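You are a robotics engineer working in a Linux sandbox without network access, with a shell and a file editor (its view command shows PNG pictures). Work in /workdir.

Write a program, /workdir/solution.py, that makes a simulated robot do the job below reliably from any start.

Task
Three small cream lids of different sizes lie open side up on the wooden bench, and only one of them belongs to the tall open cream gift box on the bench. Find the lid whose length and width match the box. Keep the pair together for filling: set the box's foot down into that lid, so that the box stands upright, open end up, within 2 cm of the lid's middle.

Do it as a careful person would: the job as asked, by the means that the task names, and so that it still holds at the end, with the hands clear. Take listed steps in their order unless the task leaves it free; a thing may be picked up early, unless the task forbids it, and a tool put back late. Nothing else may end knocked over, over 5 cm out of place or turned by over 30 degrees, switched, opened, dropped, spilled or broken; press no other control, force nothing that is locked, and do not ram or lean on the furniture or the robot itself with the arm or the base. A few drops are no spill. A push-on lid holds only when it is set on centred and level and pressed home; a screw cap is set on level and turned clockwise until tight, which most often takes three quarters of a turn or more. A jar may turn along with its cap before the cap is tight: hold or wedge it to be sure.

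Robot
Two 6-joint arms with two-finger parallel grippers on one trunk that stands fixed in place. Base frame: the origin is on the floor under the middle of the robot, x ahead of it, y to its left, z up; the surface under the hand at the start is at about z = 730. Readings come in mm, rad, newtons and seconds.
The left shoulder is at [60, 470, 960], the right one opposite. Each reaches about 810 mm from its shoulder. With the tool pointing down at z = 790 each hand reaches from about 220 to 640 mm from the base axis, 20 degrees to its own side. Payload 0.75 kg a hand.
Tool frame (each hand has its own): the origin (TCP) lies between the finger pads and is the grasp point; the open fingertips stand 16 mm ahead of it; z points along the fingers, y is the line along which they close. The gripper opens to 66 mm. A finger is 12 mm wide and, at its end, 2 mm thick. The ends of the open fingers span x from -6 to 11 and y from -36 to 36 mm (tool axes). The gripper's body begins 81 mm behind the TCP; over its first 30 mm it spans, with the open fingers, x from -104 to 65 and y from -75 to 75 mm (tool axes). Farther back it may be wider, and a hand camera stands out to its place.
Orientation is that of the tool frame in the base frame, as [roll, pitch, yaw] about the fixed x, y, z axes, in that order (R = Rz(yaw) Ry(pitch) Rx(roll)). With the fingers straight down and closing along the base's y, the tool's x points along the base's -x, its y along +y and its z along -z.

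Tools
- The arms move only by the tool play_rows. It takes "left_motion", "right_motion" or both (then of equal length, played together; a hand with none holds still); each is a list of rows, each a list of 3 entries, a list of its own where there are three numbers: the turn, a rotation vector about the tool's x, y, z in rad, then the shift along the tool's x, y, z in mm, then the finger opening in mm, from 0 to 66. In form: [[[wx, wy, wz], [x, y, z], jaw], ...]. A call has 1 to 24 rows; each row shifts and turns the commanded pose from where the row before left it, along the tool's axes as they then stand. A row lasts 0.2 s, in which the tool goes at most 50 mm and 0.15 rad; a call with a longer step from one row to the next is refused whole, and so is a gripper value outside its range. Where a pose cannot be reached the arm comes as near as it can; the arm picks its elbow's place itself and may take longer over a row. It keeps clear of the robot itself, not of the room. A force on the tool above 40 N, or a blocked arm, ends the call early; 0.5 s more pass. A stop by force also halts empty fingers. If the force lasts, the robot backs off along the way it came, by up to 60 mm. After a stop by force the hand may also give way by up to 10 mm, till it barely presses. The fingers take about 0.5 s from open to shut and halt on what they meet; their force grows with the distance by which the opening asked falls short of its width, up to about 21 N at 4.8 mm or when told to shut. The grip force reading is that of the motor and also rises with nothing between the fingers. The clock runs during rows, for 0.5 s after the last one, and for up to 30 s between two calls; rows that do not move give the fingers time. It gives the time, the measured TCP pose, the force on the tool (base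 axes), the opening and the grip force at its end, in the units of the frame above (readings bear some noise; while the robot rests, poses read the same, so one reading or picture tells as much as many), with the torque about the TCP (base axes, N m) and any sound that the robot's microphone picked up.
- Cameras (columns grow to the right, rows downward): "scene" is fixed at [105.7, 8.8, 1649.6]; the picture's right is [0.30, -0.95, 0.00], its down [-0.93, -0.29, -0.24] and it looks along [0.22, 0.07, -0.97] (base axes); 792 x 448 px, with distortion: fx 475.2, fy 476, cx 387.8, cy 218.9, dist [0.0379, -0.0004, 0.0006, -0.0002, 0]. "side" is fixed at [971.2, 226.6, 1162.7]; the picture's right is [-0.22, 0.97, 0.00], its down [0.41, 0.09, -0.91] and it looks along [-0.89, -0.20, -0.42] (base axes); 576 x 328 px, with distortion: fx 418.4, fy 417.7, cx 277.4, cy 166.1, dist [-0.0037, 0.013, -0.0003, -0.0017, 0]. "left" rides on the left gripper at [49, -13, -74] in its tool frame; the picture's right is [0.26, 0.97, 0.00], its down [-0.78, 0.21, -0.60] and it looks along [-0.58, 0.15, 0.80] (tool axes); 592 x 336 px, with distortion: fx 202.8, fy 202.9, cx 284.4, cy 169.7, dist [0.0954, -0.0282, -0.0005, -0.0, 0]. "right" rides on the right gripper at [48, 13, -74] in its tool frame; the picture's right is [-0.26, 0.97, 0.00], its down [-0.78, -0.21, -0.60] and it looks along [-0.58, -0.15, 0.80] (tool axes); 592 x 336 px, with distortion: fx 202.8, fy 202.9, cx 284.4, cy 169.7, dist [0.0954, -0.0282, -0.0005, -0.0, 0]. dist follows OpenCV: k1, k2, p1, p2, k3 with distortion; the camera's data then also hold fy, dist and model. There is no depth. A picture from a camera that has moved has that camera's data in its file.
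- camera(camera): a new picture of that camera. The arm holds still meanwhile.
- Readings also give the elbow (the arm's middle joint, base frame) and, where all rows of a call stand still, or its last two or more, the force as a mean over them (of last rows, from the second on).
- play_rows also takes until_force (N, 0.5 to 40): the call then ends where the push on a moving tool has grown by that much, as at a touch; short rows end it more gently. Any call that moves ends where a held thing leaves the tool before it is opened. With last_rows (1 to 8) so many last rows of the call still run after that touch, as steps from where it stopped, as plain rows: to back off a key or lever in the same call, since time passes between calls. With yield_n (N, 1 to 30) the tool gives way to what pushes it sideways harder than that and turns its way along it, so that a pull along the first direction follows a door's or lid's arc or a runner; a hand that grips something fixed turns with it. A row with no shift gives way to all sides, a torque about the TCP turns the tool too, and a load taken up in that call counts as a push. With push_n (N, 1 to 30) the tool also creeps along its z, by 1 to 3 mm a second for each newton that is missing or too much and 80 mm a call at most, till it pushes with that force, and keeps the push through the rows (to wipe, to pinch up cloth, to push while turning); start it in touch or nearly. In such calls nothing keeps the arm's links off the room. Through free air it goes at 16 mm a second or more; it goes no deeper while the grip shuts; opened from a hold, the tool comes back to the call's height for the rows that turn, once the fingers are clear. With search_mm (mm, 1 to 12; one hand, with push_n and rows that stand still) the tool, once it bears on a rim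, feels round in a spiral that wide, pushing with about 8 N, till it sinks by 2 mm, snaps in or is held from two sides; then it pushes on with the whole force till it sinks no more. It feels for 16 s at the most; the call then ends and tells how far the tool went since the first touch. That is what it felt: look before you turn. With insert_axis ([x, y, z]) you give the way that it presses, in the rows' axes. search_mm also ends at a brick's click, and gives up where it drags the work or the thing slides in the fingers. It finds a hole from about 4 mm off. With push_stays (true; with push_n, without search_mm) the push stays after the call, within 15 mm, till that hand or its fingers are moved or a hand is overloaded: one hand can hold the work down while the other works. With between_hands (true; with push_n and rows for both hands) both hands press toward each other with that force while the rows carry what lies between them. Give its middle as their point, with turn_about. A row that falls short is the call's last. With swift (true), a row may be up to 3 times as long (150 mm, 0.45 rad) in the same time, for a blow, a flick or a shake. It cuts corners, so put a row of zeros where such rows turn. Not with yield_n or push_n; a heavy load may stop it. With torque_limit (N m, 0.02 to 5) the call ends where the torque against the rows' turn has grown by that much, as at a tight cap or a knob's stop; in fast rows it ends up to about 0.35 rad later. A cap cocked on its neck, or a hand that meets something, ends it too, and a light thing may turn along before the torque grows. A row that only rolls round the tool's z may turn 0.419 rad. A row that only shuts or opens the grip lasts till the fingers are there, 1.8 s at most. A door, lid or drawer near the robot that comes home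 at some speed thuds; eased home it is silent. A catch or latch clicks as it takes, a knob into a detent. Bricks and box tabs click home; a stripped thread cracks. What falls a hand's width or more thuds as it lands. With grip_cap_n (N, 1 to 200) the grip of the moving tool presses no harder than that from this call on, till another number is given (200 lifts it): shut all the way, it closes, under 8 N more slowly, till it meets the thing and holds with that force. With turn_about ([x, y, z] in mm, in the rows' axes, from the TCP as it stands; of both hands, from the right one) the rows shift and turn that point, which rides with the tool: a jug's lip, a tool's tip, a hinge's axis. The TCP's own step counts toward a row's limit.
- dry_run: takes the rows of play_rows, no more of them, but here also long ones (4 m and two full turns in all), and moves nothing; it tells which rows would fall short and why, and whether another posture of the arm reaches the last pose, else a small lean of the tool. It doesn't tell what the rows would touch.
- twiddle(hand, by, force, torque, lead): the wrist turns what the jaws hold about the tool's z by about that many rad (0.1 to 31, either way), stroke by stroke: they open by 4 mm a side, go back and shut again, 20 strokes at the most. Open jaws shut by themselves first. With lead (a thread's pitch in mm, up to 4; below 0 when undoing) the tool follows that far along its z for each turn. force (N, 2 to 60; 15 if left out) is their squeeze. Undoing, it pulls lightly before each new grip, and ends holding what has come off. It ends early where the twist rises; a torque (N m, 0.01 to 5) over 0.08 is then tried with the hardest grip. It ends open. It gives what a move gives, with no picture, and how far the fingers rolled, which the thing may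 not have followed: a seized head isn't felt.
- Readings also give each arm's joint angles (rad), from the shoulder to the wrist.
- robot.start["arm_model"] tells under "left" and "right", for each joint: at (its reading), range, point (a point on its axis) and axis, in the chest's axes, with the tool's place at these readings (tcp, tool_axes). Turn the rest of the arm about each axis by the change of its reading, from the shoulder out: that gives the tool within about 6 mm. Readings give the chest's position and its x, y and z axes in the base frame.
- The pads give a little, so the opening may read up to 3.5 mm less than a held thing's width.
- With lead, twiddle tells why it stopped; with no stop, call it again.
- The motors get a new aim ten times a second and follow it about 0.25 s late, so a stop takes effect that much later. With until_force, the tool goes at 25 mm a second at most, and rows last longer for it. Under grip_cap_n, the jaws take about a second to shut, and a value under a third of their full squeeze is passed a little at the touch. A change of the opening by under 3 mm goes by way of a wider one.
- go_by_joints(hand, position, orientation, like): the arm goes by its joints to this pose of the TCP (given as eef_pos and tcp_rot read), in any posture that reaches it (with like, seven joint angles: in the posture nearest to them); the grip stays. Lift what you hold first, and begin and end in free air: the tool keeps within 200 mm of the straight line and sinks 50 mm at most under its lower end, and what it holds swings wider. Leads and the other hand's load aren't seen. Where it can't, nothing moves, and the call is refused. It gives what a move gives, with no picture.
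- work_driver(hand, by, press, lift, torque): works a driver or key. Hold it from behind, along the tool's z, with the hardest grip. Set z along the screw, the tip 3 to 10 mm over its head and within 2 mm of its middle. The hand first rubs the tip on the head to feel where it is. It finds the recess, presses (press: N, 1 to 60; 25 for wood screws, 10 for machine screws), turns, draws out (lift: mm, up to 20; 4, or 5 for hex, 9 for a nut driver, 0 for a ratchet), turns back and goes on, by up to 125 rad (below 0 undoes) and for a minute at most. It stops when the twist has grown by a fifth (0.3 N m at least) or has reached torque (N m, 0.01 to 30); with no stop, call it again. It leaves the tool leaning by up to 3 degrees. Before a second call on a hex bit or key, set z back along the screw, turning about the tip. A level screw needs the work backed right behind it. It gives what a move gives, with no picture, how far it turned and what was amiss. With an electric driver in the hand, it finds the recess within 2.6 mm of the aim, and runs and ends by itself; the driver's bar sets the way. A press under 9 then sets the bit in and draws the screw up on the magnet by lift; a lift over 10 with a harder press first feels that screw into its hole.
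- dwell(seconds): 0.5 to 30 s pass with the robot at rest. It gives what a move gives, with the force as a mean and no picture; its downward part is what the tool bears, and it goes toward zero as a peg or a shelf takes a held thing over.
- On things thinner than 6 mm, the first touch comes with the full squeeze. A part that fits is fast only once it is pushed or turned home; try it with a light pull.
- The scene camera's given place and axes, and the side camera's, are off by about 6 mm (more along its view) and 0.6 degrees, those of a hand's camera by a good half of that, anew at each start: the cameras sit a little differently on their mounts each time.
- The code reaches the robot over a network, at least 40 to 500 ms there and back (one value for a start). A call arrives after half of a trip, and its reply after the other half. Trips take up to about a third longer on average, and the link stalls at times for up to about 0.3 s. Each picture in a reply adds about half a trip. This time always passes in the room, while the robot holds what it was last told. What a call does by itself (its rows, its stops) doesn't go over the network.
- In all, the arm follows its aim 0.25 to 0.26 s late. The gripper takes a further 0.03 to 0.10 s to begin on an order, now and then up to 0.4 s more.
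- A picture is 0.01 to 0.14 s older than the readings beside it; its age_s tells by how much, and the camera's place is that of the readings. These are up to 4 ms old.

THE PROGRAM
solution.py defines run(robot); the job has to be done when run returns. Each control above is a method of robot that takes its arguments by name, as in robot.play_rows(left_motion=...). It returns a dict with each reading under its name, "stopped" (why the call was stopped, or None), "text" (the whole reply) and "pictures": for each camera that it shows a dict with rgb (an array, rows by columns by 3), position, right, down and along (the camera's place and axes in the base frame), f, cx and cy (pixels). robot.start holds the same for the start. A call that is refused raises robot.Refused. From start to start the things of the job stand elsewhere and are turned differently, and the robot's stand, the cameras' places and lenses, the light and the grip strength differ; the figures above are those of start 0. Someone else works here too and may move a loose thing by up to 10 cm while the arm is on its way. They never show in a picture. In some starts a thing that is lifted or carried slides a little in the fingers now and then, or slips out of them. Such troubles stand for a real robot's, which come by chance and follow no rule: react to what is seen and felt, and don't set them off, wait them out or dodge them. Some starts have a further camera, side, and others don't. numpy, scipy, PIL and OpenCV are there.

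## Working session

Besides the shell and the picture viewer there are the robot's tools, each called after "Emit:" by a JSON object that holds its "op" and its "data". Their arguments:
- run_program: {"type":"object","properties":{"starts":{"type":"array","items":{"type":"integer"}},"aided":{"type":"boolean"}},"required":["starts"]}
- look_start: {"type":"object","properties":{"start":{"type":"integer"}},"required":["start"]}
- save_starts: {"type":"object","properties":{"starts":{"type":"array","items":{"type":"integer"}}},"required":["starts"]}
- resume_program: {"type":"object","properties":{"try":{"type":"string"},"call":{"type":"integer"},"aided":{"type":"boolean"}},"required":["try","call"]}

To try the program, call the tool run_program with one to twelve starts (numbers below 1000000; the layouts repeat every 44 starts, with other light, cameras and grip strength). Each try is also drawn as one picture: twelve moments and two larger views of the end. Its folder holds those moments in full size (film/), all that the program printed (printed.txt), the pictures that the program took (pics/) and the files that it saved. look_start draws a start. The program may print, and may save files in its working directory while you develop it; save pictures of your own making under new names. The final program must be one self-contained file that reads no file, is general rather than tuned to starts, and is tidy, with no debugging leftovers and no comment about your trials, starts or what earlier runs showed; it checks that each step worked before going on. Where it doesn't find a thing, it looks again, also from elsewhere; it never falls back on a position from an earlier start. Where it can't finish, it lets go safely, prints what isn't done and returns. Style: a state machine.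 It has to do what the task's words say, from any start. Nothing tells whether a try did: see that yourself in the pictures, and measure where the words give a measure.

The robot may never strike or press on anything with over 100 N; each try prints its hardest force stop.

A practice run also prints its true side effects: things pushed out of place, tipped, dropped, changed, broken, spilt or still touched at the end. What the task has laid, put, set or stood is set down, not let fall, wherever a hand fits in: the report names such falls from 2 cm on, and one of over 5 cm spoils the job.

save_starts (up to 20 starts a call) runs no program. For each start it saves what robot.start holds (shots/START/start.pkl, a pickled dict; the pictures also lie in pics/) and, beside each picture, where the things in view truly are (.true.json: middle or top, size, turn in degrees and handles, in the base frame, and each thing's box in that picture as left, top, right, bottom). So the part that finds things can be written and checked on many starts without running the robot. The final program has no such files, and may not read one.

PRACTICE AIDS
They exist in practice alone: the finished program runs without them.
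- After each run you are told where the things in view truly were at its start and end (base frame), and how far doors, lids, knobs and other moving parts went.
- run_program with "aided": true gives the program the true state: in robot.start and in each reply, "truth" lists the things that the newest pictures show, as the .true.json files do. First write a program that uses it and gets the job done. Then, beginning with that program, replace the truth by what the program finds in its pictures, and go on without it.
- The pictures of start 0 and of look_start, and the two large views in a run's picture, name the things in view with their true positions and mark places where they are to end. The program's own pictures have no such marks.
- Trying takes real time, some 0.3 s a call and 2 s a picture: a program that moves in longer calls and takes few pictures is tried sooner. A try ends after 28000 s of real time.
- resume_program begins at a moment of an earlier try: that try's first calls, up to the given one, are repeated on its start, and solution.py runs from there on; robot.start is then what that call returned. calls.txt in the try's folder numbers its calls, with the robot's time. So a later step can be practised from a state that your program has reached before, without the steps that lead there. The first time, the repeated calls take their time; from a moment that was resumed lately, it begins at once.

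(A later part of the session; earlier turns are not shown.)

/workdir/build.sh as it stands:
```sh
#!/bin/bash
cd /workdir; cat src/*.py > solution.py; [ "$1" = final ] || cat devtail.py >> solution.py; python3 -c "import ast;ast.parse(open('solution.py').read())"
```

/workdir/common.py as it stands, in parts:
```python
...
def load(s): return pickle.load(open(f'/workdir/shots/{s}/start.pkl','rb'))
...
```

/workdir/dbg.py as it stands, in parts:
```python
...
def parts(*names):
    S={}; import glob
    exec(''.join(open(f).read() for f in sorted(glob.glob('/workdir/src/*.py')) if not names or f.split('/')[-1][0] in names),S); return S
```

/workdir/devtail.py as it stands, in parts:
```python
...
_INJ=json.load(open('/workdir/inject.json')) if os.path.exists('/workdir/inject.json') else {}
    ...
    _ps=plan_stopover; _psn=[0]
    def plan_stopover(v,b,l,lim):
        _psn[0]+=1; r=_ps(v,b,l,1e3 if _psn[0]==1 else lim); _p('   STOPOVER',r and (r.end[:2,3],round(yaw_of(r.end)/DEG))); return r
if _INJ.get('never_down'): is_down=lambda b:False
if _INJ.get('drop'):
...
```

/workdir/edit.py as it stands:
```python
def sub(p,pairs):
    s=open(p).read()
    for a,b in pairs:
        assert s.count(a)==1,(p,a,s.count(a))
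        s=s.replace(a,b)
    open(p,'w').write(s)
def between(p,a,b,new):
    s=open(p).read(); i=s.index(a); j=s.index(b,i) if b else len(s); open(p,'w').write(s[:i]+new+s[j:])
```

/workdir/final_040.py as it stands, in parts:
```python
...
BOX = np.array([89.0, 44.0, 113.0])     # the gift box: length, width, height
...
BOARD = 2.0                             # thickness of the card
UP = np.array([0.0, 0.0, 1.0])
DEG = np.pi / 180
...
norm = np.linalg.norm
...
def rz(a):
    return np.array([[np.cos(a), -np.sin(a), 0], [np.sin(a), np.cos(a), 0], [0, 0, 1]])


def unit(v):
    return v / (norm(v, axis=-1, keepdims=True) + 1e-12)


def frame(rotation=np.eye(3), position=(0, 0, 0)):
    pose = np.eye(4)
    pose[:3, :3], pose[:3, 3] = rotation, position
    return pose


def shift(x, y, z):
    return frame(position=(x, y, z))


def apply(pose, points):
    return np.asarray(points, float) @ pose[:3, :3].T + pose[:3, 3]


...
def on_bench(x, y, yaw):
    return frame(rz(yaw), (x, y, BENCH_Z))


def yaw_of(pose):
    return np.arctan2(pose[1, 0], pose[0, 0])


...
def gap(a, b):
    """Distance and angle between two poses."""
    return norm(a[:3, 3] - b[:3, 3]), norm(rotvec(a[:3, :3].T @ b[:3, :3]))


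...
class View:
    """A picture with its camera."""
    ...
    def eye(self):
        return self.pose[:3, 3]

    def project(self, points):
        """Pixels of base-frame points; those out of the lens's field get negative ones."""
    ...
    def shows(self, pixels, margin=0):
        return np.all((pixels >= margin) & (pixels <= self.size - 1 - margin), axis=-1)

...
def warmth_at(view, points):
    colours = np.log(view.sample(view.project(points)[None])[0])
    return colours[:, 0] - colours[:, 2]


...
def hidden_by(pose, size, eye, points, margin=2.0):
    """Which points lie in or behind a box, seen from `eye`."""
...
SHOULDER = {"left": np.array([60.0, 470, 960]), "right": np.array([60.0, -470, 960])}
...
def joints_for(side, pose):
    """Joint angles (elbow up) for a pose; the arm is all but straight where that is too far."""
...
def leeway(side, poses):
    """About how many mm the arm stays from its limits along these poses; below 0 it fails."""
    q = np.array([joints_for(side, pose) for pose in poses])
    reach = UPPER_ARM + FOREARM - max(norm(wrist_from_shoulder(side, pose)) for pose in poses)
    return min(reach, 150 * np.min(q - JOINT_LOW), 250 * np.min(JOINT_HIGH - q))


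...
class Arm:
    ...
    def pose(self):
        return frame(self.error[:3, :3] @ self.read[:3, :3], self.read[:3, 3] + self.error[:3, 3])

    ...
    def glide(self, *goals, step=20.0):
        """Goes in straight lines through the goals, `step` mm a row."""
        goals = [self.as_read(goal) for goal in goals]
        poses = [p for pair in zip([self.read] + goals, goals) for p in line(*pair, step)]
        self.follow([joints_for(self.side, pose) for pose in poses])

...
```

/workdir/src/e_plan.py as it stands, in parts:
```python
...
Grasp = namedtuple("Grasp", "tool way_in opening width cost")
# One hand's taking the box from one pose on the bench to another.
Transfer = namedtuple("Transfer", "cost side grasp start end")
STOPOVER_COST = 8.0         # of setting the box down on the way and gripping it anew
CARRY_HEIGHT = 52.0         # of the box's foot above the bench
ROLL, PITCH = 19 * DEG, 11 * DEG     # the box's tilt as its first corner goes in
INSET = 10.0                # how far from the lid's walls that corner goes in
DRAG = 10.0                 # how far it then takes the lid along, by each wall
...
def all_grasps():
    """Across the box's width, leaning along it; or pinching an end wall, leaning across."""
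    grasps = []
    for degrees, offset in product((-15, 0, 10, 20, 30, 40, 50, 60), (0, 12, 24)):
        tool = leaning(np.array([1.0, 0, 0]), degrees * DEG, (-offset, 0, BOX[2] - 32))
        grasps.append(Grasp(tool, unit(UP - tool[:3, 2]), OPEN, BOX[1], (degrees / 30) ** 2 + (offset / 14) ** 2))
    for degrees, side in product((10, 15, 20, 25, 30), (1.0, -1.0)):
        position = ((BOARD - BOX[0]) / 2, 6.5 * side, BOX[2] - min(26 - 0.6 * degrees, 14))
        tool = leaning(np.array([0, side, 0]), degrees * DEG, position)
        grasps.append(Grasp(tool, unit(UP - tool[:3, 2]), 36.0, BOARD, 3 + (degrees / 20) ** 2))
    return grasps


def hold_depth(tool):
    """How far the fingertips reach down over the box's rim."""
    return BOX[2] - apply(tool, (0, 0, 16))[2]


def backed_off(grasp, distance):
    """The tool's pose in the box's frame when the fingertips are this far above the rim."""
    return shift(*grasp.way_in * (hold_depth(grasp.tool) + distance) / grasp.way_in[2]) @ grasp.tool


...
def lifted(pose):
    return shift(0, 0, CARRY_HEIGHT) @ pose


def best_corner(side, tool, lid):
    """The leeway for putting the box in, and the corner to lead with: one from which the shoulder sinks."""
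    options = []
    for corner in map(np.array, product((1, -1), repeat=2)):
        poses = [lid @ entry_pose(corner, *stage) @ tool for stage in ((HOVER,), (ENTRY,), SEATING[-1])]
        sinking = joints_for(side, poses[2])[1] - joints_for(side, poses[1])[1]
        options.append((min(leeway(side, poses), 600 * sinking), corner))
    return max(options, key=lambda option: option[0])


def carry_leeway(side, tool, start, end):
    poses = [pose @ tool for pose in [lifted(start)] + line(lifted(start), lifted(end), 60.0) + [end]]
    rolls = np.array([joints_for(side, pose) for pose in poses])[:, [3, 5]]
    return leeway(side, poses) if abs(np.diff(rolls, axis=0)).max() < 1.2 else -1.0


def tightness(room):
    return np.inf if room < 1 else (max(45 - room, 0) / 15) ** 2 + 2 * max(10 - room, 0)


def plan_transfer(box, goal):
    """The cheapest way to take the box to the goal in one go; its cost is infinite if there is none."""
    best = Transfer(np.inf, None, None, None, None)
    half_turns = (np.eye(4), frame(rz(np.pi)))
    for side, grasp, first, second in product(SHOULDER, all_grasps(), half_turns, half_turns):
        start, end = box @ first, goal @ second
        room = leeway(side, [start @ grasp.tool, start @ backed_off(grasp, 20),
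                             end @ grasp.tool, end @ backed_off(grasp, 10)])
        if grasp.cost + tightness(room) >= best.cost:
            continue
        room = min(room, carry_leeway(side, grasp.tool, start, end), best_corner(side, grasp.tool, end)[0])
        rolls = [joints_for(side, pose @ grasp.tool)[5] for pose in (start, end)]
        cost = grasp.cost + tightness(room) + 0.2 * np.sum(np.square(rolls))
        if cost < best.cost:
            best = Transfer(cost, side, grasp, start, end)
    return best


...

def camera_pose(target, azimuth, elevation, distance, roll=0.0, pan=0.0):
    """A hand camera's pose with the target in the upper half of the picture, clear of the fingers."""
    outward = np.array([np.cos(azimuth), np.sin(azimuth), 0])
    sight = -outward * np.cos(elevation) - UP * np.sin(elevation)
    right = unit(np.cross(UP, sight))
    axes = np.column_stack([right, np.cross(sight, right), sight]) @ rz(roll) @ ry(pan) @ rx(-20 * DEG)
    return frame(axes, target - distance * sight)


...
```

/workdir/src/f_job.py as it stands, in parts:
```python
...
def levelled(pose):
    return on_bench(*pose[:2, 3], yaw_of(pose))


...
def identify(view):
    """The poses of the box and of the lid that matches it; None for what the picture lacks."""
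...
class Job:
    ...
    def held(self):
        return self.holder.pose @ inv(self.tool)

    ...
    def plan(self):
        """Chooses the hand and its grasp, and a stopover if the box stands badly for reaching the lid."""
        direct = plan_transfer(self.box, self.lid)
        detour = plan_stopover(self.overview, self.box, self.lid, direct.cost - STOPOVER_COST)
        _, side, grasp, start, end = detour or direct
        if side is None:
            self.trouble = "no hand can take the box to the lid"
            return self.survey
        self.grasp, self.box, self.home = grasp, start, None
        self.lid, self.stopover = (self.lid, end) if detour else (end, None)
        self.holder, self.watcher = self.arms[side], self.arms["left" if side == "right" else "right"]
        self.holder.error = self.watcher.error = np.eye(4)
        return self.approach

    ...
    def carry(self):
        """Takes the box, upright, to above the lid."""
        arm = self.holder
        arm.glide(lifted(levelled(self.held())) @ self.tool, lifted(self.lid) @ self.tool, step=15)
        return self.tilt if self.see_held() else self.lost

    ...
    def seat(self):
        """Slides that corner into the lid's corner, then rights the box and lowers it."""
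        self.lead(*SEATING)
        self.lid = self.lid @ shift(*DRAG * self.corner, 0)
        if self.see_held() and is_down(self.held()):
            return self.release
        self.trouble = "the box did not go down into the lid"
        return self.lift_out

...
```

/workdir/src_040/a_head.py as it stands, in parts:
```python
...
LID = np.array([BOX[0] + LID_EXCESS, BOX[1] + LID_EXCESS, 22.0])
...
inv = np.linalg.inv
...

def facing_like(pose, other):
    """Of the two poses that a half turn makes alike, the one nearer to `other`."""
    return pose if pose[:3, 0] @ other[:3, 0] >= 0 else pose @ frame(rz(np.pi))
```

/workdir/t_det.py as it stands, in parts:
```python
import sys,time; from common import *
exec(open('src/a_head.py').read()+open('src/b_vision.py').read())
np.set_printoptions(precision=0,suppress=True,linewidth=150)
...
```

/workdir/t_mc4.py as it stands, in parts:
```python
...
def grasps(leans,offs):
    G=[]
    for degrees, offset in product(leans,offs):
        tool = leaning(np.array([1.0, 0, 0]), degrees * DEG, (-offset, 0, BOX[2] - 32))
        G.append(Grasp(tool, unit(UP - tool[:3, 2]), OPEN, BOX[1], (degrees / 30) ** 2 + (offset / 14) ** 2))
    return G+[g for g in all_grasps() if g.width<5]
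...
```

View /workdir/v/a.png

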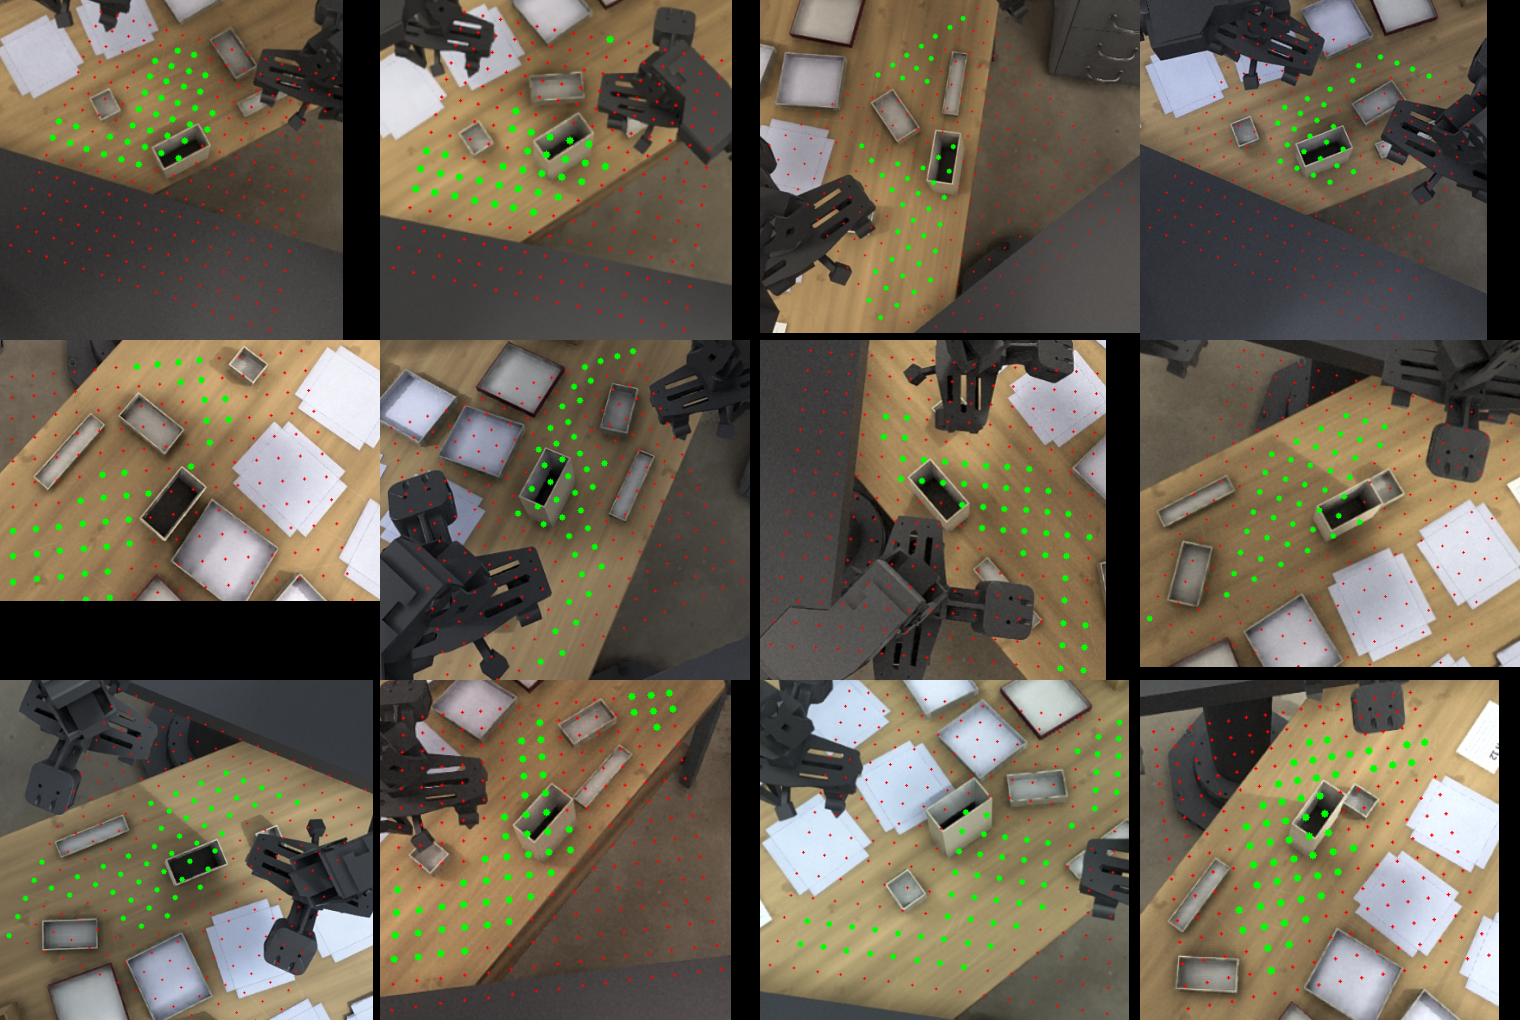

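```bash
cd /workdir && cat > e1.py <<'E'
from edit import *
p='src/e_plan.py'
sub(p,[
("product((10, 15, 20, 25, 30), (1.0, -1.0))","product((10, 15, 20, 25, 30, 35, 40), (1.0, -1.0))"),
("""        grasps.append(Grasp(tool, unit(UP - tool[:3, 2]), 36.0, BOARD, 3 + (degrees / 20) ** 2))
""","""        cost = 3 + (degrees / 20) ** 2 + max(22 - hold_depth(tool), 0) / 3
        grasps.append(Grasp(tool, unit(UP - tool[:3, 2]), 36.0, BOARD, cost))
"""),
("""def best_corner(side""","""def dragged(lid, corner):
    \"\"\"Where the lid lies after the box has been seated with this corner leading.\"\"\"
    return lid @ shift(*DRAG * corner, 0)


def best_corner(side"""),
])
between(p,"def plan_transfer(","def camera_pose(",'''def plan_transfer(box, goal, into_lid, limit=np.inf):
    """The cheapest way under the limit to take the box to the goal in one go, or None."""
    best = None
    half_turns = (np.eye(4), frame(rz(np.pi)))
    for side, grasp, first in product(SHOULDER, all_grasps(), half_turns):
        start = box @ first
        at_start = leeway(side, [start @ grasp.tool, start @ backed_off(grasp, 20)])
        for end in (goal @ second for second in half_turns if grasp.cost + tightness(at_start) < limit):
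            at_end, landing = np.inf, end
            if into_lid:
                at_end, corner = best_corner(side, grasp.tool, end)
                landing = dragged(end, corner)
            room = min(at_start, at_end, carry_leeway(side, grasp.tool, start, landing),
                       leeway(side, [landing @ backed_off(grasp, 10)]))
            rolls = [joints_for(side, pose @ grasp.tool)[5] for pose in (start, end)]
            cost = grasp.cost + tightness(room) + 0.2 * np.sum(np.square(rolls))
            if cost < limit:
                best, limit = Transfer(cost, side, grasp, start, end), cost
    return best


def is_bare(view, box, spot):
    """Whether the picture, with the box in it, shows only wood where that would stand at this spot."""
    grid = np.array(list(product(np.linspace(-1, 1, 25), np.linspace(-1, 1, 15), (0,))))
    wood = np.percentile(warmth_at(view, apply(box, 150 * grid)), 70)
    points = apply(spot, (BOX / 2 + 15) * grid)
    points = points[~hidden_by(box, BOX, view.eye, points, margin=8)]
    return view.shows(view.project(points)).all() and np.percentile(warmth_at(view, points), 2) > wood - 0.15


def plan_stopover(view, box, lid, limit):
    """A transfer to a bare spot from which the rest is easy, or None.

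    Both legs together must cost less than the limit.
    """
    best = None
    offsets = sorted(product(np.arange(-210, 211, 35), repeat=2), key=norm)
    for offset, yaw in product(offsets, np.arange(0, 180, 30) * DEG):
        spot, way = on_bench(*box[:2, 3] + offset, yaw), norm(offset) / 50
        if way < limit and gap(spot, lid)[0] > 115 and is_bare(view, box, spot):
            first = plan_transfer(box, spot, False, limit - way)
            second = first and plan_transfer(spot, lid, True, limit - way - first.cost)
            if second:
                best, limit = first, way + first.cost + second.cost
    return best


''')
p='src/f_job.py'
sub(p,[
("""        direct = plan_transfer(self.box, self.lid)
        detour = plan_stopover(self.overview, self.box, self.lid, direct.cost - STOPOVER_COST)
        _, side, grasp, start, end = detour or direct
        if side is None:
            self.trouble = "no hand can take the box to the lid"
            return self.survey
""","""        direct = plan_transfer(self.box, self.lid, into_lid=True)
        detour = plan_stopover(self.overview, self.box, self.lid, direct.cost - STOPOVER_COST if direct else np.inf)
        if not (detour or direct):
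            self.trouble = "no hand can take the box to the lid"
            return self.survey
        _, side, grasp, start, end = detour or direct
"""),
("""        arm.glide(lifted(levelled(self.held())) @ self.tool, lifted(self.lid) @ self.tool, step=15)
        return self.tilt if""","""        landing = dragged(self.lid, best_corner(arm.side, self.tool, self.lid)[1])
        arm.glide(lifted(levelled(self.held())) @ self.tool, lifted(landing) @ self.tool, step=15)
        return self.tilt if"""),
("self.lid = self.lid @ shift(*DRAG * self.corner, 0)","self.lid = dragged(self.lid, self.corner)"),
])
E
python3 e1.py && cat > t_new.py <<'E'
from common import *; import dbg, json, time
S=dbg.parts(); globals().update(S); np.set_printoptions(precision=0,suppress=True,linewidth=150)
O={}; exec(open('final_040.py').read(),O)
def d(t): return None if not t or t.side is None else f"{t.side[0]} w{int(t.grasp.width)} l{round(np.arccos(-t.grasp.tool[2,2])/DEG)} o{t.grasp.tool[0,3]:.0f} c{t.cost:.1f}"
def pic(f):
    d=json.load(open(f+'.json')); d['rgb']=cv2.imread(f+'.png')[:,:,::-1]; return d
if __name__=='__main__':
    print([(round(np.arccos(-g.tool[2,2])/DEG),round(hold_depth(g.tool),1),round(g.cost,1)) for g in all_grasps() if g.width<5][::2])
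    for n,ref,b,l in pickle.load(open('layouts.pkl','rb')):
        B,L=on_bench(*b[:2],b[2]*DEG),on_bench(*l[:2],l[2]*DEG); t=time.time(); new=plan_transfer(B,L,True); t=time.time()-t
        print(n,d(O['plan_transfer'](B,L)),'|',d(new),'%.2fs'%t)
    v=View(pic('runs/042_start35/pics/004_scene'))
    for b,l in (identify(v),(on_bench(583,32,-45*DEG),on_bench(660,-106,-26*DEG))):
        t=time.time(); r=plan_stopover(v,b,l,np.inf); print(d(r),r.end[:2,3],yaw_of(r.end)/DEG,d(plan_transfer(r.end,l,True)),time.time()-t)
E
python3 t_new.py
```

```text
[(10, np.float64(29.8), 3.2), (15, np.float64(29.5), 3.6), (20, np.float64(29.0), 4.0), (25, np.float64(25.5), 4.6), (30, np.float64(21.9), np.float64(5.3)), (35, np.float64(18.1), np.float64(7.4)), (40, np.float64(14.3), np.float64(9.6))]
0 r w44 l30 o0 c1.6 | r w44 l30 o0 c1.5 0.30s
1 l w44 l20 o0 c0.9 | l w44 l20 o0 c0.9 0.12s
2 r w44 l40 o0 c4.2 | l w44 l30 o-12 c2.5 0.16s
3 l w44 l20 o0 c0.5 | l w44 l20 o0 c0.5 0.11s
4 l w44 l30 o0 c3.1 | l w44 l30 o0 c1.9 0.04s
5 r w2 l20 o-44 c4.3 | r w2 l20 o-44 c4.3 0.11s
6 r w2 l30 o-44 c5.4 | r w2 l25 o-44 c5.2 0.55s
7 r w2 l30 o-44 c8.0 | r w2 l30 o-44 c8.0 0.24s
8 r w2 l30 o-44 c6.6 | r w2 l25 o-44 c5.7 0.39s
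9 r w2 l30 o-44 c6.2 | r w2 l25 o-44 c5.7 0.45s
10 l w44 l30 o-12 c5.1 | l w44 l30 o0 c3.3 0.10s
11 r w2 l30 o-44 c6.1 | r w2 l30 o-44 c5.6 0.24s
12 l w44 l20 o0 c0.9 | l w44 l10 o0 c0.5 0.10s
13 r w44 l30 o-12 c3.3 | r w44 l30 o-12 c3.2 0.54s
14 r w44 l30 o0 c2.4 | r w44 l20 o0 c1.7 0.43s
15 r w2 l20 o-44 c4.5 | r w2 l20 o-44 c4.5 0.31s
16 r w44 l50 o0 c8.5 | r w44 l40 o-12 c6.2 0.46s
17 r w2 l20 o-44 c4.7 | r w2 l20 o-44 c4.7 0.20s
18 r w2 l30 o-44 c5.9 | r w2 l30 o-44 c5.9 0.23s
19 r w44 l40 o0 c4.2 | r w44 l40 o0 c4.1 0.37s
20 r w2 l30 o-44 c5.6 | r w2 l30 o-44 c5.7 0.24s
21 r w44 l20 o0 c2.2 | r w44 l20 o0 c2.2 0.47s
22 r w44 l30 o-12 c4.9 | r w44 l30 o-12 c3.1 0.63s
23 r w2 l30 o-44 c10.2 | r w2 l35 o-44 c8.0 0.36s
24 l w44 l30 o0 c2.4 | l w44 l30 o0 c2.4 0.14s
25 l w2 l30 o-44 c9.8 | r w2 l25 o-44 c7.9 0.22s
26 l w44 l10 o0 c0.1 | l w44 l10 o0 c0.1 0.05s
27 l w44 l30 o-12 c3.3 | l w44 l30 o-12 c2.1 0.27s
28 r w44 l10 o0 c1.1 | r w44 l10 o0 c1.1 0.50s
29 r w2 l30 o-44 c5.4 | r w2 l30 o-44 c5.4 0.28s
30 l w44 l30 o0 c2.0 | l w44 l30 o0 c1.8 0.12s
31 r w2 l30 o-44 c5.5 | r w2 l30 o-44 c5.5 0.56s
33 r w44 l10 o0 c0.6 | r w44 l0 o0 c0.4 0.21s
34 r w44 l40 o0 c2.7 | r w44 l40 o0 c2.7 0.46s
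35 None | None 0.10s
36 None | None 0.31s
37 r w44 l30 o0 c4.4 | r w44 l30 o0 c4.4 0.56s
l w44 l40 o0 c1.9 [541.  -8.] -30.000000000000004 r w2 l35 o-44 c8.2 34.21918511390686
l w44 l40 o0 c1.9 [548.  -3.] -30.000000000000004 r w2 l35 o-44 c9.4 36.11881613731384
```

```bash
cd /workdir && cat > e2.py <<'E'
from edit import *
p='src/e_plan.py'
sub(p,[
("max(22 - hold_depth(tool), 0) / 3","max(22 - hold_depth(tool), 0) / 2"),
('''def dragged(lid, corner):
    """Where the lid lies after the box has been seated with this corner leading."""
    return lid @ shift(*DRAG * corner, 0)
''','''def towards_corner(pose, corner, distance):
    return pose @ shift(*distance * corner, 0)
'''),
("""# One hand's taking the box from one pose on the bench to another.
""","""# One hand's leaving the box at the pose `end`; it carries the box to above `approach` first.
Landing = namedtuple("Landing", "cost side grasp end approach")
# One hand's taking the box from one pose on the bench to another.
"""),
("""ROLL, PITCH =""","""STAND_OFF = 25.0            # how far short of the lid, by each wall, the box is carried upright
ROLL, PITCH ="""),
("(max(45 - room, 0) / 15) ** 2","(max(50 - room, 0) / 17) ** 2"),
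])
between(p,"def plan_transfer(","def is_bare(",'''def landings(goal, into_lid):
    """All the ways in which a hand can leave the box at the goal, the cheapest first."""
    found = []
    for side, grasp, end in product(SHOULDER, all_grasps(), both_ways(goal)):
        room, approach = leeway(side, [end @ grasp.tool, end @ backed_off(grasp, 10)]), end
        if into_lid and room > -3 * DRAG:
            room, corner = best_corner(side, grasp.tool, end)
            approach = towards_corner(end, corner, STAND_OFF)
        if tightness(room) < np.inf:
            found.append(Landing(grasp.cost + tightness(room), side, grasp, end, approach))
    return sorted(found, key=lambda landing: landing.cost)


def plan_transfer(box, options, limit=np.inf):
    """The cheapest way under the limit to take the box to one of these landings, or None."""
    best = None
    for (cost, side, grasp, end, approach), start in product(options, both_ways(box)):
        if cost >= limit:
            break
        room = leeway(side, [start @ grasp.tool, start @ backed_off(grasp, 20)])
        if cost + tightness(room) < limit:
            rolls = [joints_for(side, pose @ grasp.tool)[5] for pose in (start, end)]
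            cost += tightness(min(room, carry_leeway(side, grasp.tool, start, approach))) + 0.2 * norm(rolls) ** 2
            if cost < limit:
                best, limit = Transfer(cost, side, grasp, start, end), cost
    return best


''')
between(p,"def plan_stopover(","def camera_pose(",'''def plan_stopover(view, box, lid, options, limit):
    """A transfer to a bare spot from which one of these landings in the lid is easy, or None.

    Both legs together must cost less than the limit.
    """
    best = None
    offsets = sorted(product(np.arange(-210, 211, 35), repeat=2), key=norm)
    for offset, yaw in product(offsets, np.arange(0, 180, 30) * DEG):
        spot, way = on_bench(*box[:2, 3] + offset, yaw), norm(offset) / 50
        if way < limit and gap(spot, lid)[0] > 115 and is_bare(view, box, spot):
            second = plan_transfer(spot, options, limit - way)
            first = second and plan_transfer(box, landings(spot, into_lid=False), limit - way - second.cost)
            if first:
                best, limit = first, way + first.cost + second.cost
    return best


''')
sub('src/a_head.py',[('''def facing_like(pose, other):
    """Of the two poses that a half turn makes alike, the one nearer to `other`."""
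    return pose if pose[:3, 0] @ other[:3, 0] >= 0 else pose @ frame(rz(np.pi))
''','''def both_ways(pose):
    """The two poses of a box that a half turn makes alike."""
    return pose, pose @ frame(rz(np.pi))


def facing_like(pose, other):
    return max(both_ways(pose), key=lambda way: way[:3, 0] @ other[:3, 0])
''')])
p='src/f_job.py'
sub(p,[
("""        direct = plan_transfer(self.box, self.lid, into_lid=True)
        detour = plan_stopover(self.overview, self.box, self.lid, direct.cost - STOPOVER_COST if direct else np.inf)
""","""        options = landings(self.lid, into_lid=True)
        direct = plan_transfer(self.box, options)
        limit = direct.cost - STOPOVER_COST if direct else np.inf
        detour = plan_stopover(self.overview, self.box, self.lid, options, limit)
"""),
("""        landing = dragged(self.lid, best_corner(arm.side, self.tool, self.lid)[1])
        arm.glide(lifted(levelled(self.held())) @ self.tool, lifted(landing) @ self.tool, step=15)
""","""        approach = towards_corner(self.lid, best_corner(arm.side, self.tool, self.lid)[1], STAND_OFF)
        arm.glide(lifted(levelled(self.held())) @ self.tool, lifted(approach) @ self.tool, step=15)
"""),
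("self.lid = dragged(self.lid, self.corner)","self.lid = towards_corner(self.lid, self.corner, DRAG)"),
('"""Takes the box, upright, to above the lid."""','"""Takes the box, upright, to just short of the lid."""'),
])
E
python3 e2.py && cat > t_new.py <<'E'
from common import *; import dbg, json, time
S=dbg.parts(); globals().update(S); np.set_printoptions(precision=0,suppress=True,linewidth=150)
O={}; exec(open('final_040.py').read(),O)
def d(t): return None if not t or t.side is None else f"{t.side[0]} w{int(t.grasp.width)} l{round(np.arccos(-t.grasp.tool[2,2])/DEG)} o{t.grasp.tool[0,3]:.0f} c{t.cost:.1f} room {leeway(t.side,[t.start@t.grasp.tool]):.0f}/{best_corner(t.side,t.grasp.tool,t.end)[0]:.0f}"
def pic(f):
    d=json.load(open(f+'.json')); d['rgb']=cv2.imread(f+'.png')[:,:,::-1]; return d
if __name__=='__main__':
    for n,ref,b,l in pickle.load(open('layouts.pkl','rb')):
        B,L=on_bench(*b[:2],b[2]*DEG),on_bench(*l[:2],l[2]*DEG); t=time.time(); new=plan_transfer(B,landings(L,True)); t=time.time()-t
        old=O['plan_transfer'](B,L)
        if d(old) is None or d(old).split(' c')[0]!=d(new).split(' c')[0] or new.cost>8: print(n,d(old),'|',d(new),'%.2fs'%t)
    for n,tr in ((35,(583,32,660,-106,-26)),(36,(472,130,644,-84,-90))):
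      v=View(pic(f'runs/042_start{n}/pics/004_scene'))
      for b,l in (identify(v),(on_bench(*tr[:2],-45*DEG),on_bench(*tr[2:4],tr[4]*DEG))):
        t=time.time(); o=landings(l,True); r=plan_stopover(v,b,l,o,np.inf); print(n,d(r),r.end[:2,3],yaw_of(r.end)/DEG,d(plan_transfer(r.end,o)),time.time()-t)
E
python3 t_new.py
```

```text
2 r w44 l40 o0 c4.2 room 68/45 | l w44 l30 o0 c2.2 room 50/33 0.14s
6 r w2 l30 o-44 c5.4 room 41/57 | r w2 l25 o-44 c5.0 room 59/42 0.05s
7 r w2 l30 o-44 c8.0 room 29/56 | r w2 l30 o-44 c8.4 room 29/56 0.07s
8 r w2 l30 o-44 c6.6 room 73/27 | r w2 l25 o-44 c5.3 room 60/38 0.03s
9 r w2 l30 o-44 c6.2 room 52/31 | r w2 l25 o-44 c6.2 room 65/29 0.04s
10 l w44 l30 o-12 c5.1 room 22/21 | l w44 l30 o0 c5.5 room 26/24 0.06s
12 l w44 l20 o0 c0.9 room 62/61 | l w44 l10 o0 c0.4 room 101/49 0.14s
13 r w44 l30 o-12 c3.3 room 61/38 | r w44 l20 o-12 c3.3 room 61/31 0.09s
14 r w44 l30 o0 c2.4 room 66/55 | r w44 l20 o0 c1.5 room 63/43 0.11s
16 r w44 l50 o0 c8.5 room 28/33 | r w44 l40 o-12 c7.5 room 89/25 0.07s
21 r w44 l20 o0 c2.2 room 37/55 | r w44 l30 o0 c2.5 room 42/72 0.09s
23 r w2 l30 o-44 c10.2 room 72/27 | r w2 l35 o-44 c8.7 room 53/38 0.06s
24 l w44 l30 o0 c2.4 room 34/33 | l w44 l20 o-12 c2.2 room 71/34 0.14s
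25 l w2 l30 o-44 c9.8 room 88/30 | r w2 l30 o-44 c7.4 room 50/31 0.10s
29 r w2 l30 o-44 c5.4 room 59/52 | r w2 l20 o-44 c5.1 room 70/33 0.08s
33 r w44 l10 o0 c0.6 room 88/70 | r w44 l0 o0 c0.4 room 84/57 0.14s
34 r w44 l40 o0 c2.7 room 73/42 | r w44 l20 o-12 c2.8 room 69/33 0.14s
35 None | None 0.05s
36 None | None 0.04s
35 l w44 l40 o0 c2.0 room 46/19 [506.  -8.] -30.000000000000004 r w2 l30 o-44 c7.5 room 63/28 1.654623031616211
35 l w44 l40 o0 c1.9 room 48/-1 [548.  -3.] -30.000000000000004 r w2 l35 o-44 c9.7 room 45/32 2.167675495147705
36 l w44 l10 o0 c0.1 room 108/63 [421.  54.] -30.000000000000004 r w2 l30 o-44 c6.1 room 55/36 1.2745296955108643
36 l w44 l10 o0 c0.1 room 104/68 [437.  60.] -30.000000000000004 r w2 l35 o-44 c9.1 room 55/34 0.8827352523803711
```

```bash
cd /workdir && cat > e3.py <<'E'
from edit import *
p='src/e_plan.py'
between(p,"def tightness(","def landings(",'''def tightness(room, ample=45.0):
    """The cost of having less than ample leeway."""
    return np.inf if room < 1 else (max(ample - room, 0) / 15) ** 2 + 2 * max(10 - room, 0)


''')
sub(p,[
("max(22 - hold_depth(tool), 0) / 2","max(22 - hold_depth(tool), 0) / 1.5"),
("""        if tightness(room) < np.inf:
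            found.append(Landing(grasp.cost + tightness(room), side, grasp, end, approach))
""","""        cost = grasp.cost + tightness(room, 58 if into_lid else 45)
        if cost < np.inf:
            found.append(Landing(cost, side, grasp, end, approach))
"""),
])
E
python3 e3.py && python3 t_new.py && cat > t_mc5.py <<'E'
from t_new import *
from multiprocessing import Pool
from collections import Counter
R=pickle.load(open('layouts.pkl','rb')); M=np.array([[1,-1],[1,1]])/2**.5
STANDS=np.unique(np.array([r[1] for r in R]).round(-1),axis=0)
def D(p): return np.hypot(p[0]-60,470-abs(p[1]))
def one(seed):
    r=np.random.default_rng(seed)
    while 1:
        ref=STANDS[r.integers(len(STANDS))]
        b=ref+M.T@(r.uniform(-250,-25),r.uniform(-40,180)); l=ref+M.T@(r.uniform(-125,150),r.uniform(60,170)); y=r.uniform(-180,180)
        if norm(b-l)>125 and D(l)<715 and D(b)<715 and norm(b-ref)>115: break
    things=[(on_bench(*ref,-45*DEG),np.array([131,31,12.])),(on_bench(*ref+(-113,297),-45*DEG),np.array([42,50,22.])),(on_bench(*l,y*DEG),LID)]
    def bare(view,box,spot):
        g=np.array(list(product(np.linspace(-1,1,13),np.linspace(-1,1,9),(0,)))); P=apply(spot,(BOX/2+18)*g)
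        v=((P[:,:2]-ref)@M.T)[:,1]
        return v.min()>-65 and v.max()<205 and not any((abs(apply(inv(p),P)[:,:2])<s[:2]/2).all(1).any() for p,s in things)
    S['is_bare']=bare
    B,L=on_bench(*b,-45*DEG),on_bench(*l,y*DEG); t=time.time(); o=landings(L,True); direct=plan_transfer(B,o)
    det=plan_stopover(None,B,L,o,direct.cost-8 if direct else np.inf); last=plan_transfer(det.end,o) if det else direct
    return seed,b,l,y,D(l),bool(det),last and (int(last.grasp.width),round(np.arccos(-last.grasp.tool[2,2])/DEG)),last and best_corner(last.side,last.grasp.tool,last.end)[0],time.time()-t,len(o)
if __name__=='__main__':
    with Pool(2) as P: Q=P.map(one,range(600))
    print('stopovers',sum(q[5] for q in Q),'none',sum(q[6] is None for q in Q),sorted(Counter(q[6] for q in Q if q[6]).items()))
    print('room pct',np.percentile([q[7] for q in Q if q[6]],[0,1,5,10,50]),'time max',max(q[8] for q in Q))
    for q in Q:
        if q[6] is None or q[7]<18: print(q)
E
time python3 t_mc5.py
```

```text
1 l w44 l20 o0 c0.9 room 89/36 | l w44 l10 o-12 c2.5 room 72/39 0.19s
2 r w44 l40 o0 c4.2 room 68/45 | l w44 l30 o-12 c3.7 room 46/38 0.15s
7 r w2 l30 o-44 c8.0 room 29/56 | r w2 l30 o-44 c8.1 room 29/56 0.09s
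8 r w2 l30 o-44 c6.6 room 73/27 | r w2 l25 o-44 c6.5 room 60/38 0.06s
9 r w2 l30 o-44 c6.2 room 52/31 | r w2 l25 o-44 c8.1 room 72/32 0.04s
10 l w44 l30 o-12 c5.1 room 22/21 | l w44 l30 o0 c7.9 room 26/24 0.11s
12 l w44 l20 o0 c0.9 room 62/61 | l w44 l10 o0 c0.8 room 101/49 0.19s
13 r w44 l30 o-12 c3.3 room 61/38 | r w44 l40 o0 c4.1 room 61/50 0.12s
16 r w44 l50 o0 c8.5 room 28/33 | r w44 l40 o-12 c9.8 room 89/25 0.05s
23 r w2 l30 o-44 c10.2 room 72/27 | r w2 l35 o-44 c10.6 room 53/38 0.07s
24 l w44 l30 o0 c2.4 room 34/33 | l w44 l20 o-12 c3.9 room 71/34 0.14s
25 l w2 l30 o-44 c9.8 room 88/30 | r w2 l30 o-44 c9.2 room 50/31 0.11s
33 r w44 l10 o0 c0.6 room 88/70 | r w44 l0 o0 c0.4 room 84/57 0.15s
35 None | None 0.05s
36 None | None 0.06s
35 l w44 l40 o0 c1.9 room 46/19 [506.  -8.] -30.000000000000004 r w2 l30 o-44 c9.6 room 63/28 2.124765396118164
35 l w44 l40 o0 c1.9 room 48/-1 [548.  -3.] -30.000000000000004 r w2 l35 o-44 c11.9 room 45/32 2.0974762439727783
36 l w44 l0 o0 c0.0 room 78/92 [421.  89.] -60.00000000000002 r w2 l30 o-44 c8.2 room 41/36 0.7623260021209717
36 l w44 l10 o0 c0.1 room 104/68 [437.  60.] -30.000000000000004 r w2 l35 o-44 c11.4 room 55/34 0.6818737983703613
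stopovers 82 none 0 [((2, 10), 7), ((2, 15), 40), ((2, 20), 45), ((2, 25), 58), ((2, 30), 80), ((2, 35), 22), ((2, 40), 6), ((44, 0), 41), ((44, 10), 55), ((44, 15), 6), ((44, 20), 107), ((44, 30), 74), ((44, 40), 39), ((44, 50), 17), ((44, 60), 3)]
room pct [12. 19. 28. 33. 49.] time max 1.9714124202728271
(480, array([428.,  14.]), array([ 671., -102.]), -54.70337382009062, np.float64(713.1670287318607), False, (2, 35), np.float64(12.379568076632609), 0.27565789222717285, 4)
(512, array([514.,  93.]), array([ 677., -122.]), 120.71082413131029, np.float64(708.4438138825197), True, (2, 35), np.float64(14.412807379729657), 0.7520842552185059, 4)
(599, array([522.,  18.]), array([ 668., -115.]), 119.7818216063227, np.float64(703.8958224331978), False, (2, 35), np.float64(16.963877254911836), 0.17534971237182617, 6)
real	1m9.049s
user	2m13.359s
sys	0m0.085s
```

```bash
cd /workdir && python3 - <<'E'
from edit import *
sub('devtail.py',[("def plan_stopover(v,b,l,lim):","def plan_stopover(v,b,l,o,lim):"),("r=_ps(v,b,l,1e3","r=_ps(v,b,l,o,1e3"),
("if _INJ.get('never_down')","""if _INJ.get('grasp'):
    _ag=all_grasps; _ld=landings
    def landings(goal,into_lid):
        r=_ld(goal,into_lid)
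        return [x for x in r if not into_lid or [int(x.grasp.width),round(np.arctan2(np.hypot(*x.grasp.tool[:2,2]),-x.grasp.tool[2,2])/DEG*(-1 if x.grasp.width>5 and x.grasp.tool[0,2]<0 else 1))]==_INJ['grasp']]
if _INJ.get('never_down')""")])
E
echo '{}' > inject.json; ./build.sh
```

```text
(no output)
```

Emit:
{"op": "run_program", "data": {"starts": [35], "aided": true}}

```text
start 35: the program ran to its end; ended at 170 s after 87 calls; force stops 0; side effects: none; picture: runs/043_start35/film.png
truly, at the start (base frame, mm): wide gift box middle [583.0, 32.0, 786.0], turned -45.0 degrees; wide gift box lid middle [660.0, -106.0, 741.0], turned -26.0 degrees; slim gift box lid middle [391.0, 164.0, 741.0], turned -45.0 degrees; front left blank near short wall middle [409.0, 277.0, 731.0], turned to 0.0 degrees (shut 0.0, open 90.0); front right blank near short wall middle [524.0, 162.0, 731.0], turned to 0.0 degrees (shut 0.0, open 90.0); front left blank right long wall middle [497.0, 285.0, 731.0], turned to 0.0 degrees (shut 0.0, open 90.0); maroon gift box lid middle [504.0, -133.0, 736.0], turned -45.0 degrees; front right blank left long wall middle [533.0, 250.0, 731.0], turned to 0.0 degrees (shut 0.0, open 90.0); box blank middle [453.0, 325.0, 731.0], turned -42.0 degrees; box blank middle [573.0, 205.0, 731.0], turned -49.0 degrees; front left blank left long wall middle [408.0, 365.0, 731.0], turned to 0.0 degrees (shut 0.0, open 90.0); front right blank right long wall middle [612.0, 160.0, 731.0], turned to 0.0 degrees (shut 0.0, open 90.0); front left blank far short wall middle [496.0, 374.0, 731.0], turned to 0.0 degrees (shut 0.0, open 90.0); front right blank far short wall middle [622.0, 248.0, 731.0], turned to 0.0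 degrees (shut 0.0, open 90.0); batch card middle [304.0, 431.0, 731.0], turned -45.0 degrees; taped tray middle [675.0, 88.0, 739.0], turned -41.0 degrees
truly, at the end (base frame, mm): wide gift box middle [651.0, -110.0, 788.0], turned -26.0 degrees; wide gift box lid middle [650.0, -110.0, 741.0], turned -26.0 degrees; batch card middle [304.0, 431.0, 731.0], turned -45.0 degrees; ink pad middle [240.0, 580.0, 738.0], turned -45.0 degrees; bone folder middle [399.0, 520.0, 733.0], turned -37.0 degrees; front left blank left long wall middle [408.0, 365.0, 731.0], turned to 0.0 degrees (shut 0.0, open 90.0); rubber stamp middle [191.0, 672.0, 769.0], turned -45.0 degrees; box blank middle [453.0, 325.0, 731.0], turned -42.0 degrees; front left blank near short wall middle [409.0, 277.0, 731.0], turned to 0.0 degrees (shut 0.0, open 90.0); front left blank far short wall middle [496.0, 374.0, 731.0], turned to 0.0 degrees (shut 0.0, open 90.0); banded bundle of 20 blanks middle [516.0, 615.0, 750.0], turned -43.0 degrees; front left blank right long wall middle [497.0, 285.0, 731.0], turned to 0.0 degrees (shut 0.0, open 90.0); top bench blank near short wall middle [564.0, 433.0, 735.0], turned to -0.0 degrees (shut 0.0, open 90.0); top bench blank left long wall middle [564.0, 522.0, 735.0], turned to -0.0 degrees (shut 0.0, open 90.0); stay tape reel middle [361.0, 757.0, 739.0], turned -45.0 degrees
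truly, parts that move: front left blank near short wall turns from 0 (shut) to 90 (open) degrees: 0 at the start, 0 to 0 on the way, 0 at the end; front right blank near short wall turns from 0 (shut) to 90 (open) degrees: 0 at the start, 0 to 0 on the way, 0 at the end; front left blank right long wall turns from 0 (shut) to 90 (open) degrees: 0 at the start, 0 to 0 on the way, 0 at the end; front right blank left long wall turns from 0 (shut) to 90 (open) degrees: 0 at the start, 0 to 0 on the way, 0 at the end; front left blank left long wall turns from 0 (shut) to 90 (open) degrees: 0 at the start, 0 to 0 on the way, 0 at the end; front right blank right long wall turns from 0 (shut) to 90 (open) degrees: 0 at the start, 0 to 0 on the way, 0 at the end; front left blank far short wall turns from 0 (shut) to 90 (open) degrees: 0 at the start, 0 to 0 on the way, 0 at the end; front right blank far short wall turns from 0 (shut) to 90 (open) degrees: 0 at the start, 0 to 0 on the way, 0 at the end
Done: the box stands in its lid.
survey plan approach pick stop_over put_back survey plan approach pick carry tilt measure enter seat release inspect verify
```

```bash
cd /workdir && grep -v "fit#" runs/043_start35/out.txt | cut -c1-170 | grep -v "sight True"
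```

```text
   cameras ['scene', 'right', 'left', 'side']
STATE survey call 0 
   truth@3 box [583  32 786] -45 t0 f0; box lid [ 660 -106  741] -26 t0 f0;
   identify [array([576.2,  26.4, 135. ]), array([ 653.2, -111.1,  155. ])] eye [ 641.5   89.3 1631.4]
STATE plan call 3 
   plan left width 44.0 lean 40 [ 0.  0. 81.] box [576.2  26.4] -45 lid [ 653.2 -111.1] 155
STATE approach call 3 
STATE pick call 12 
   in hand True [-1.3 -3.7  1. ] [ 1.3 -1.4 -3.6] width 42.8
   truth@18 box [582  32 835] -45 t0 f48; box lid [ 660 -106  741] -26 t0 f0;
   in hand True [-1.3 -3.7  1. ] [ 1.3 -1.4 -3.6] width 42.8
STATE stop_over call 19 
STATE put_back call 19 
   truth@22 box [512  -2 833] -33 t2 f45; box lid [ 660 -106  741] -26 t0 f0;
   in hand True [-1.3 -3.7  1. ] [ 1.3 -1.4 -3.6] width 42.8
STATE survey call 25 
   truth@30 box [514  -2 786] -33 t0 f0; box lid [ 660 -106  741] -26 t0 f0;
   identify [array([506.6,  -7.5, 147.5]), array([ 652.9, -111.8,  155. ])] eye [ 641.5   89.3 1631.4]
STATE plan call 30 
   plan right width 2.0 lean 30 [-43.5   6.5 105. ] box [506.6  -7.5] -33 lid [ 652.9 -111.8] -25
STATE approach call 30 
STATE pick call 43 
   truth@49 box [515  -2 787] -33 t0 f0; box lid [ 660 -106  741] -26 t0 f0;
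   in hand True [-0.2  1.2  0.7] [ 0.1 -0.1 -0.1] width 1.4
   truth@52 box [516  -2 840] -33 t0 f53; box lid [ 660 -106  741] -26 t0 f0;
   in hand True [-0.2  1.2  0.7] [ 0.1 -0.1 -0.1] width 1.4
STATE carry call 53 
   truth@55 box [ 628 -120  839] -26 t1 f52; box lid [ 660 -106  741] -26 t0 f0;
   in hand True [-0.2  1.2  0.7] [ 0.1 -0.1 -0.1] width 1.4
STATE tilt call 56 
STATE measure call 58 
   truth@62 box [ 651 -118  844] -26 t20 f46; box lid [ 660 -106  741] -26 t0 f0;
   in hand True [-0.2  1.2  0.7] [ 0.1 -0.1 -0.1] width 1.4
   truth@64 box [ 651 -118  843] -26 t20 f46; box lid [ 660 -106  741] -26 t0 f0;
   sight [ 16.6 -83.3 -52.8] eye dist 270
   truth@68 box [ 651 -119  841] -26 t20 f44; box lid [ 660 -106  741] -26 t0 f0;
   in hand True [-0.2  1.2  0.7] [ 0.1 -0.1 -0.1] width 1.4
   truth@70 box [ 651 -119  841] -26 t20 f43; box lid [ 660 -106  741] -26 t0 f0;
   sight [ 54.4 -62.8 -55.6] eye dist 270
   triangulate miss 6.2 angle 27
   measure enter call 70 inset [8.8 3.6] depth -22.1 rpy [18.2 -9.3  0.1] ERR [-0.2 -0.5  0. ]
STATE enter call 70 
   lead_to True call 71 inset [11.4  8.3] depth -11.0 rpy [ 18.9 -10.7  -0. ] 
   truth@72 box [ 653 -115  831] -26 t21 f32; box lid [ 660 -106  741] -26 t0 f0;
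   in hand True [-0.2  1.2  0.7] [ 0.1 -0.1 -0.1] width 1.4
   lead_to True call 74 inset [10.2 10.4] depth 8.4 rpy [ 19.1 -11.1  -0.3] 
STATE seat call 74 
   truth@78 box [ 649 -109  789] -26 t1 f2; box lid [ 650 -111  741] -26 t0 f0;
   in hand True [-0.2  1.2  0.7] [ 0.1 -0.1 -0.1] width 1.4
   seat release call 79 inset [1.1 2.6] depth 19.6 rpy [ 0.5 -0.2  0.3] 
STATE release call 79 
STATE inspect call 81 
   truth@82 box [ 651 -110  788] -26 t0 f2; box lid [ 650 -110  741] -26 t0 f0;
   COLLAR 1.00
STATE verify call 82 
   identify [array([ 644. , -115.5,  155. ]), None] eye [ 641.5   89.3 1631.4]
```

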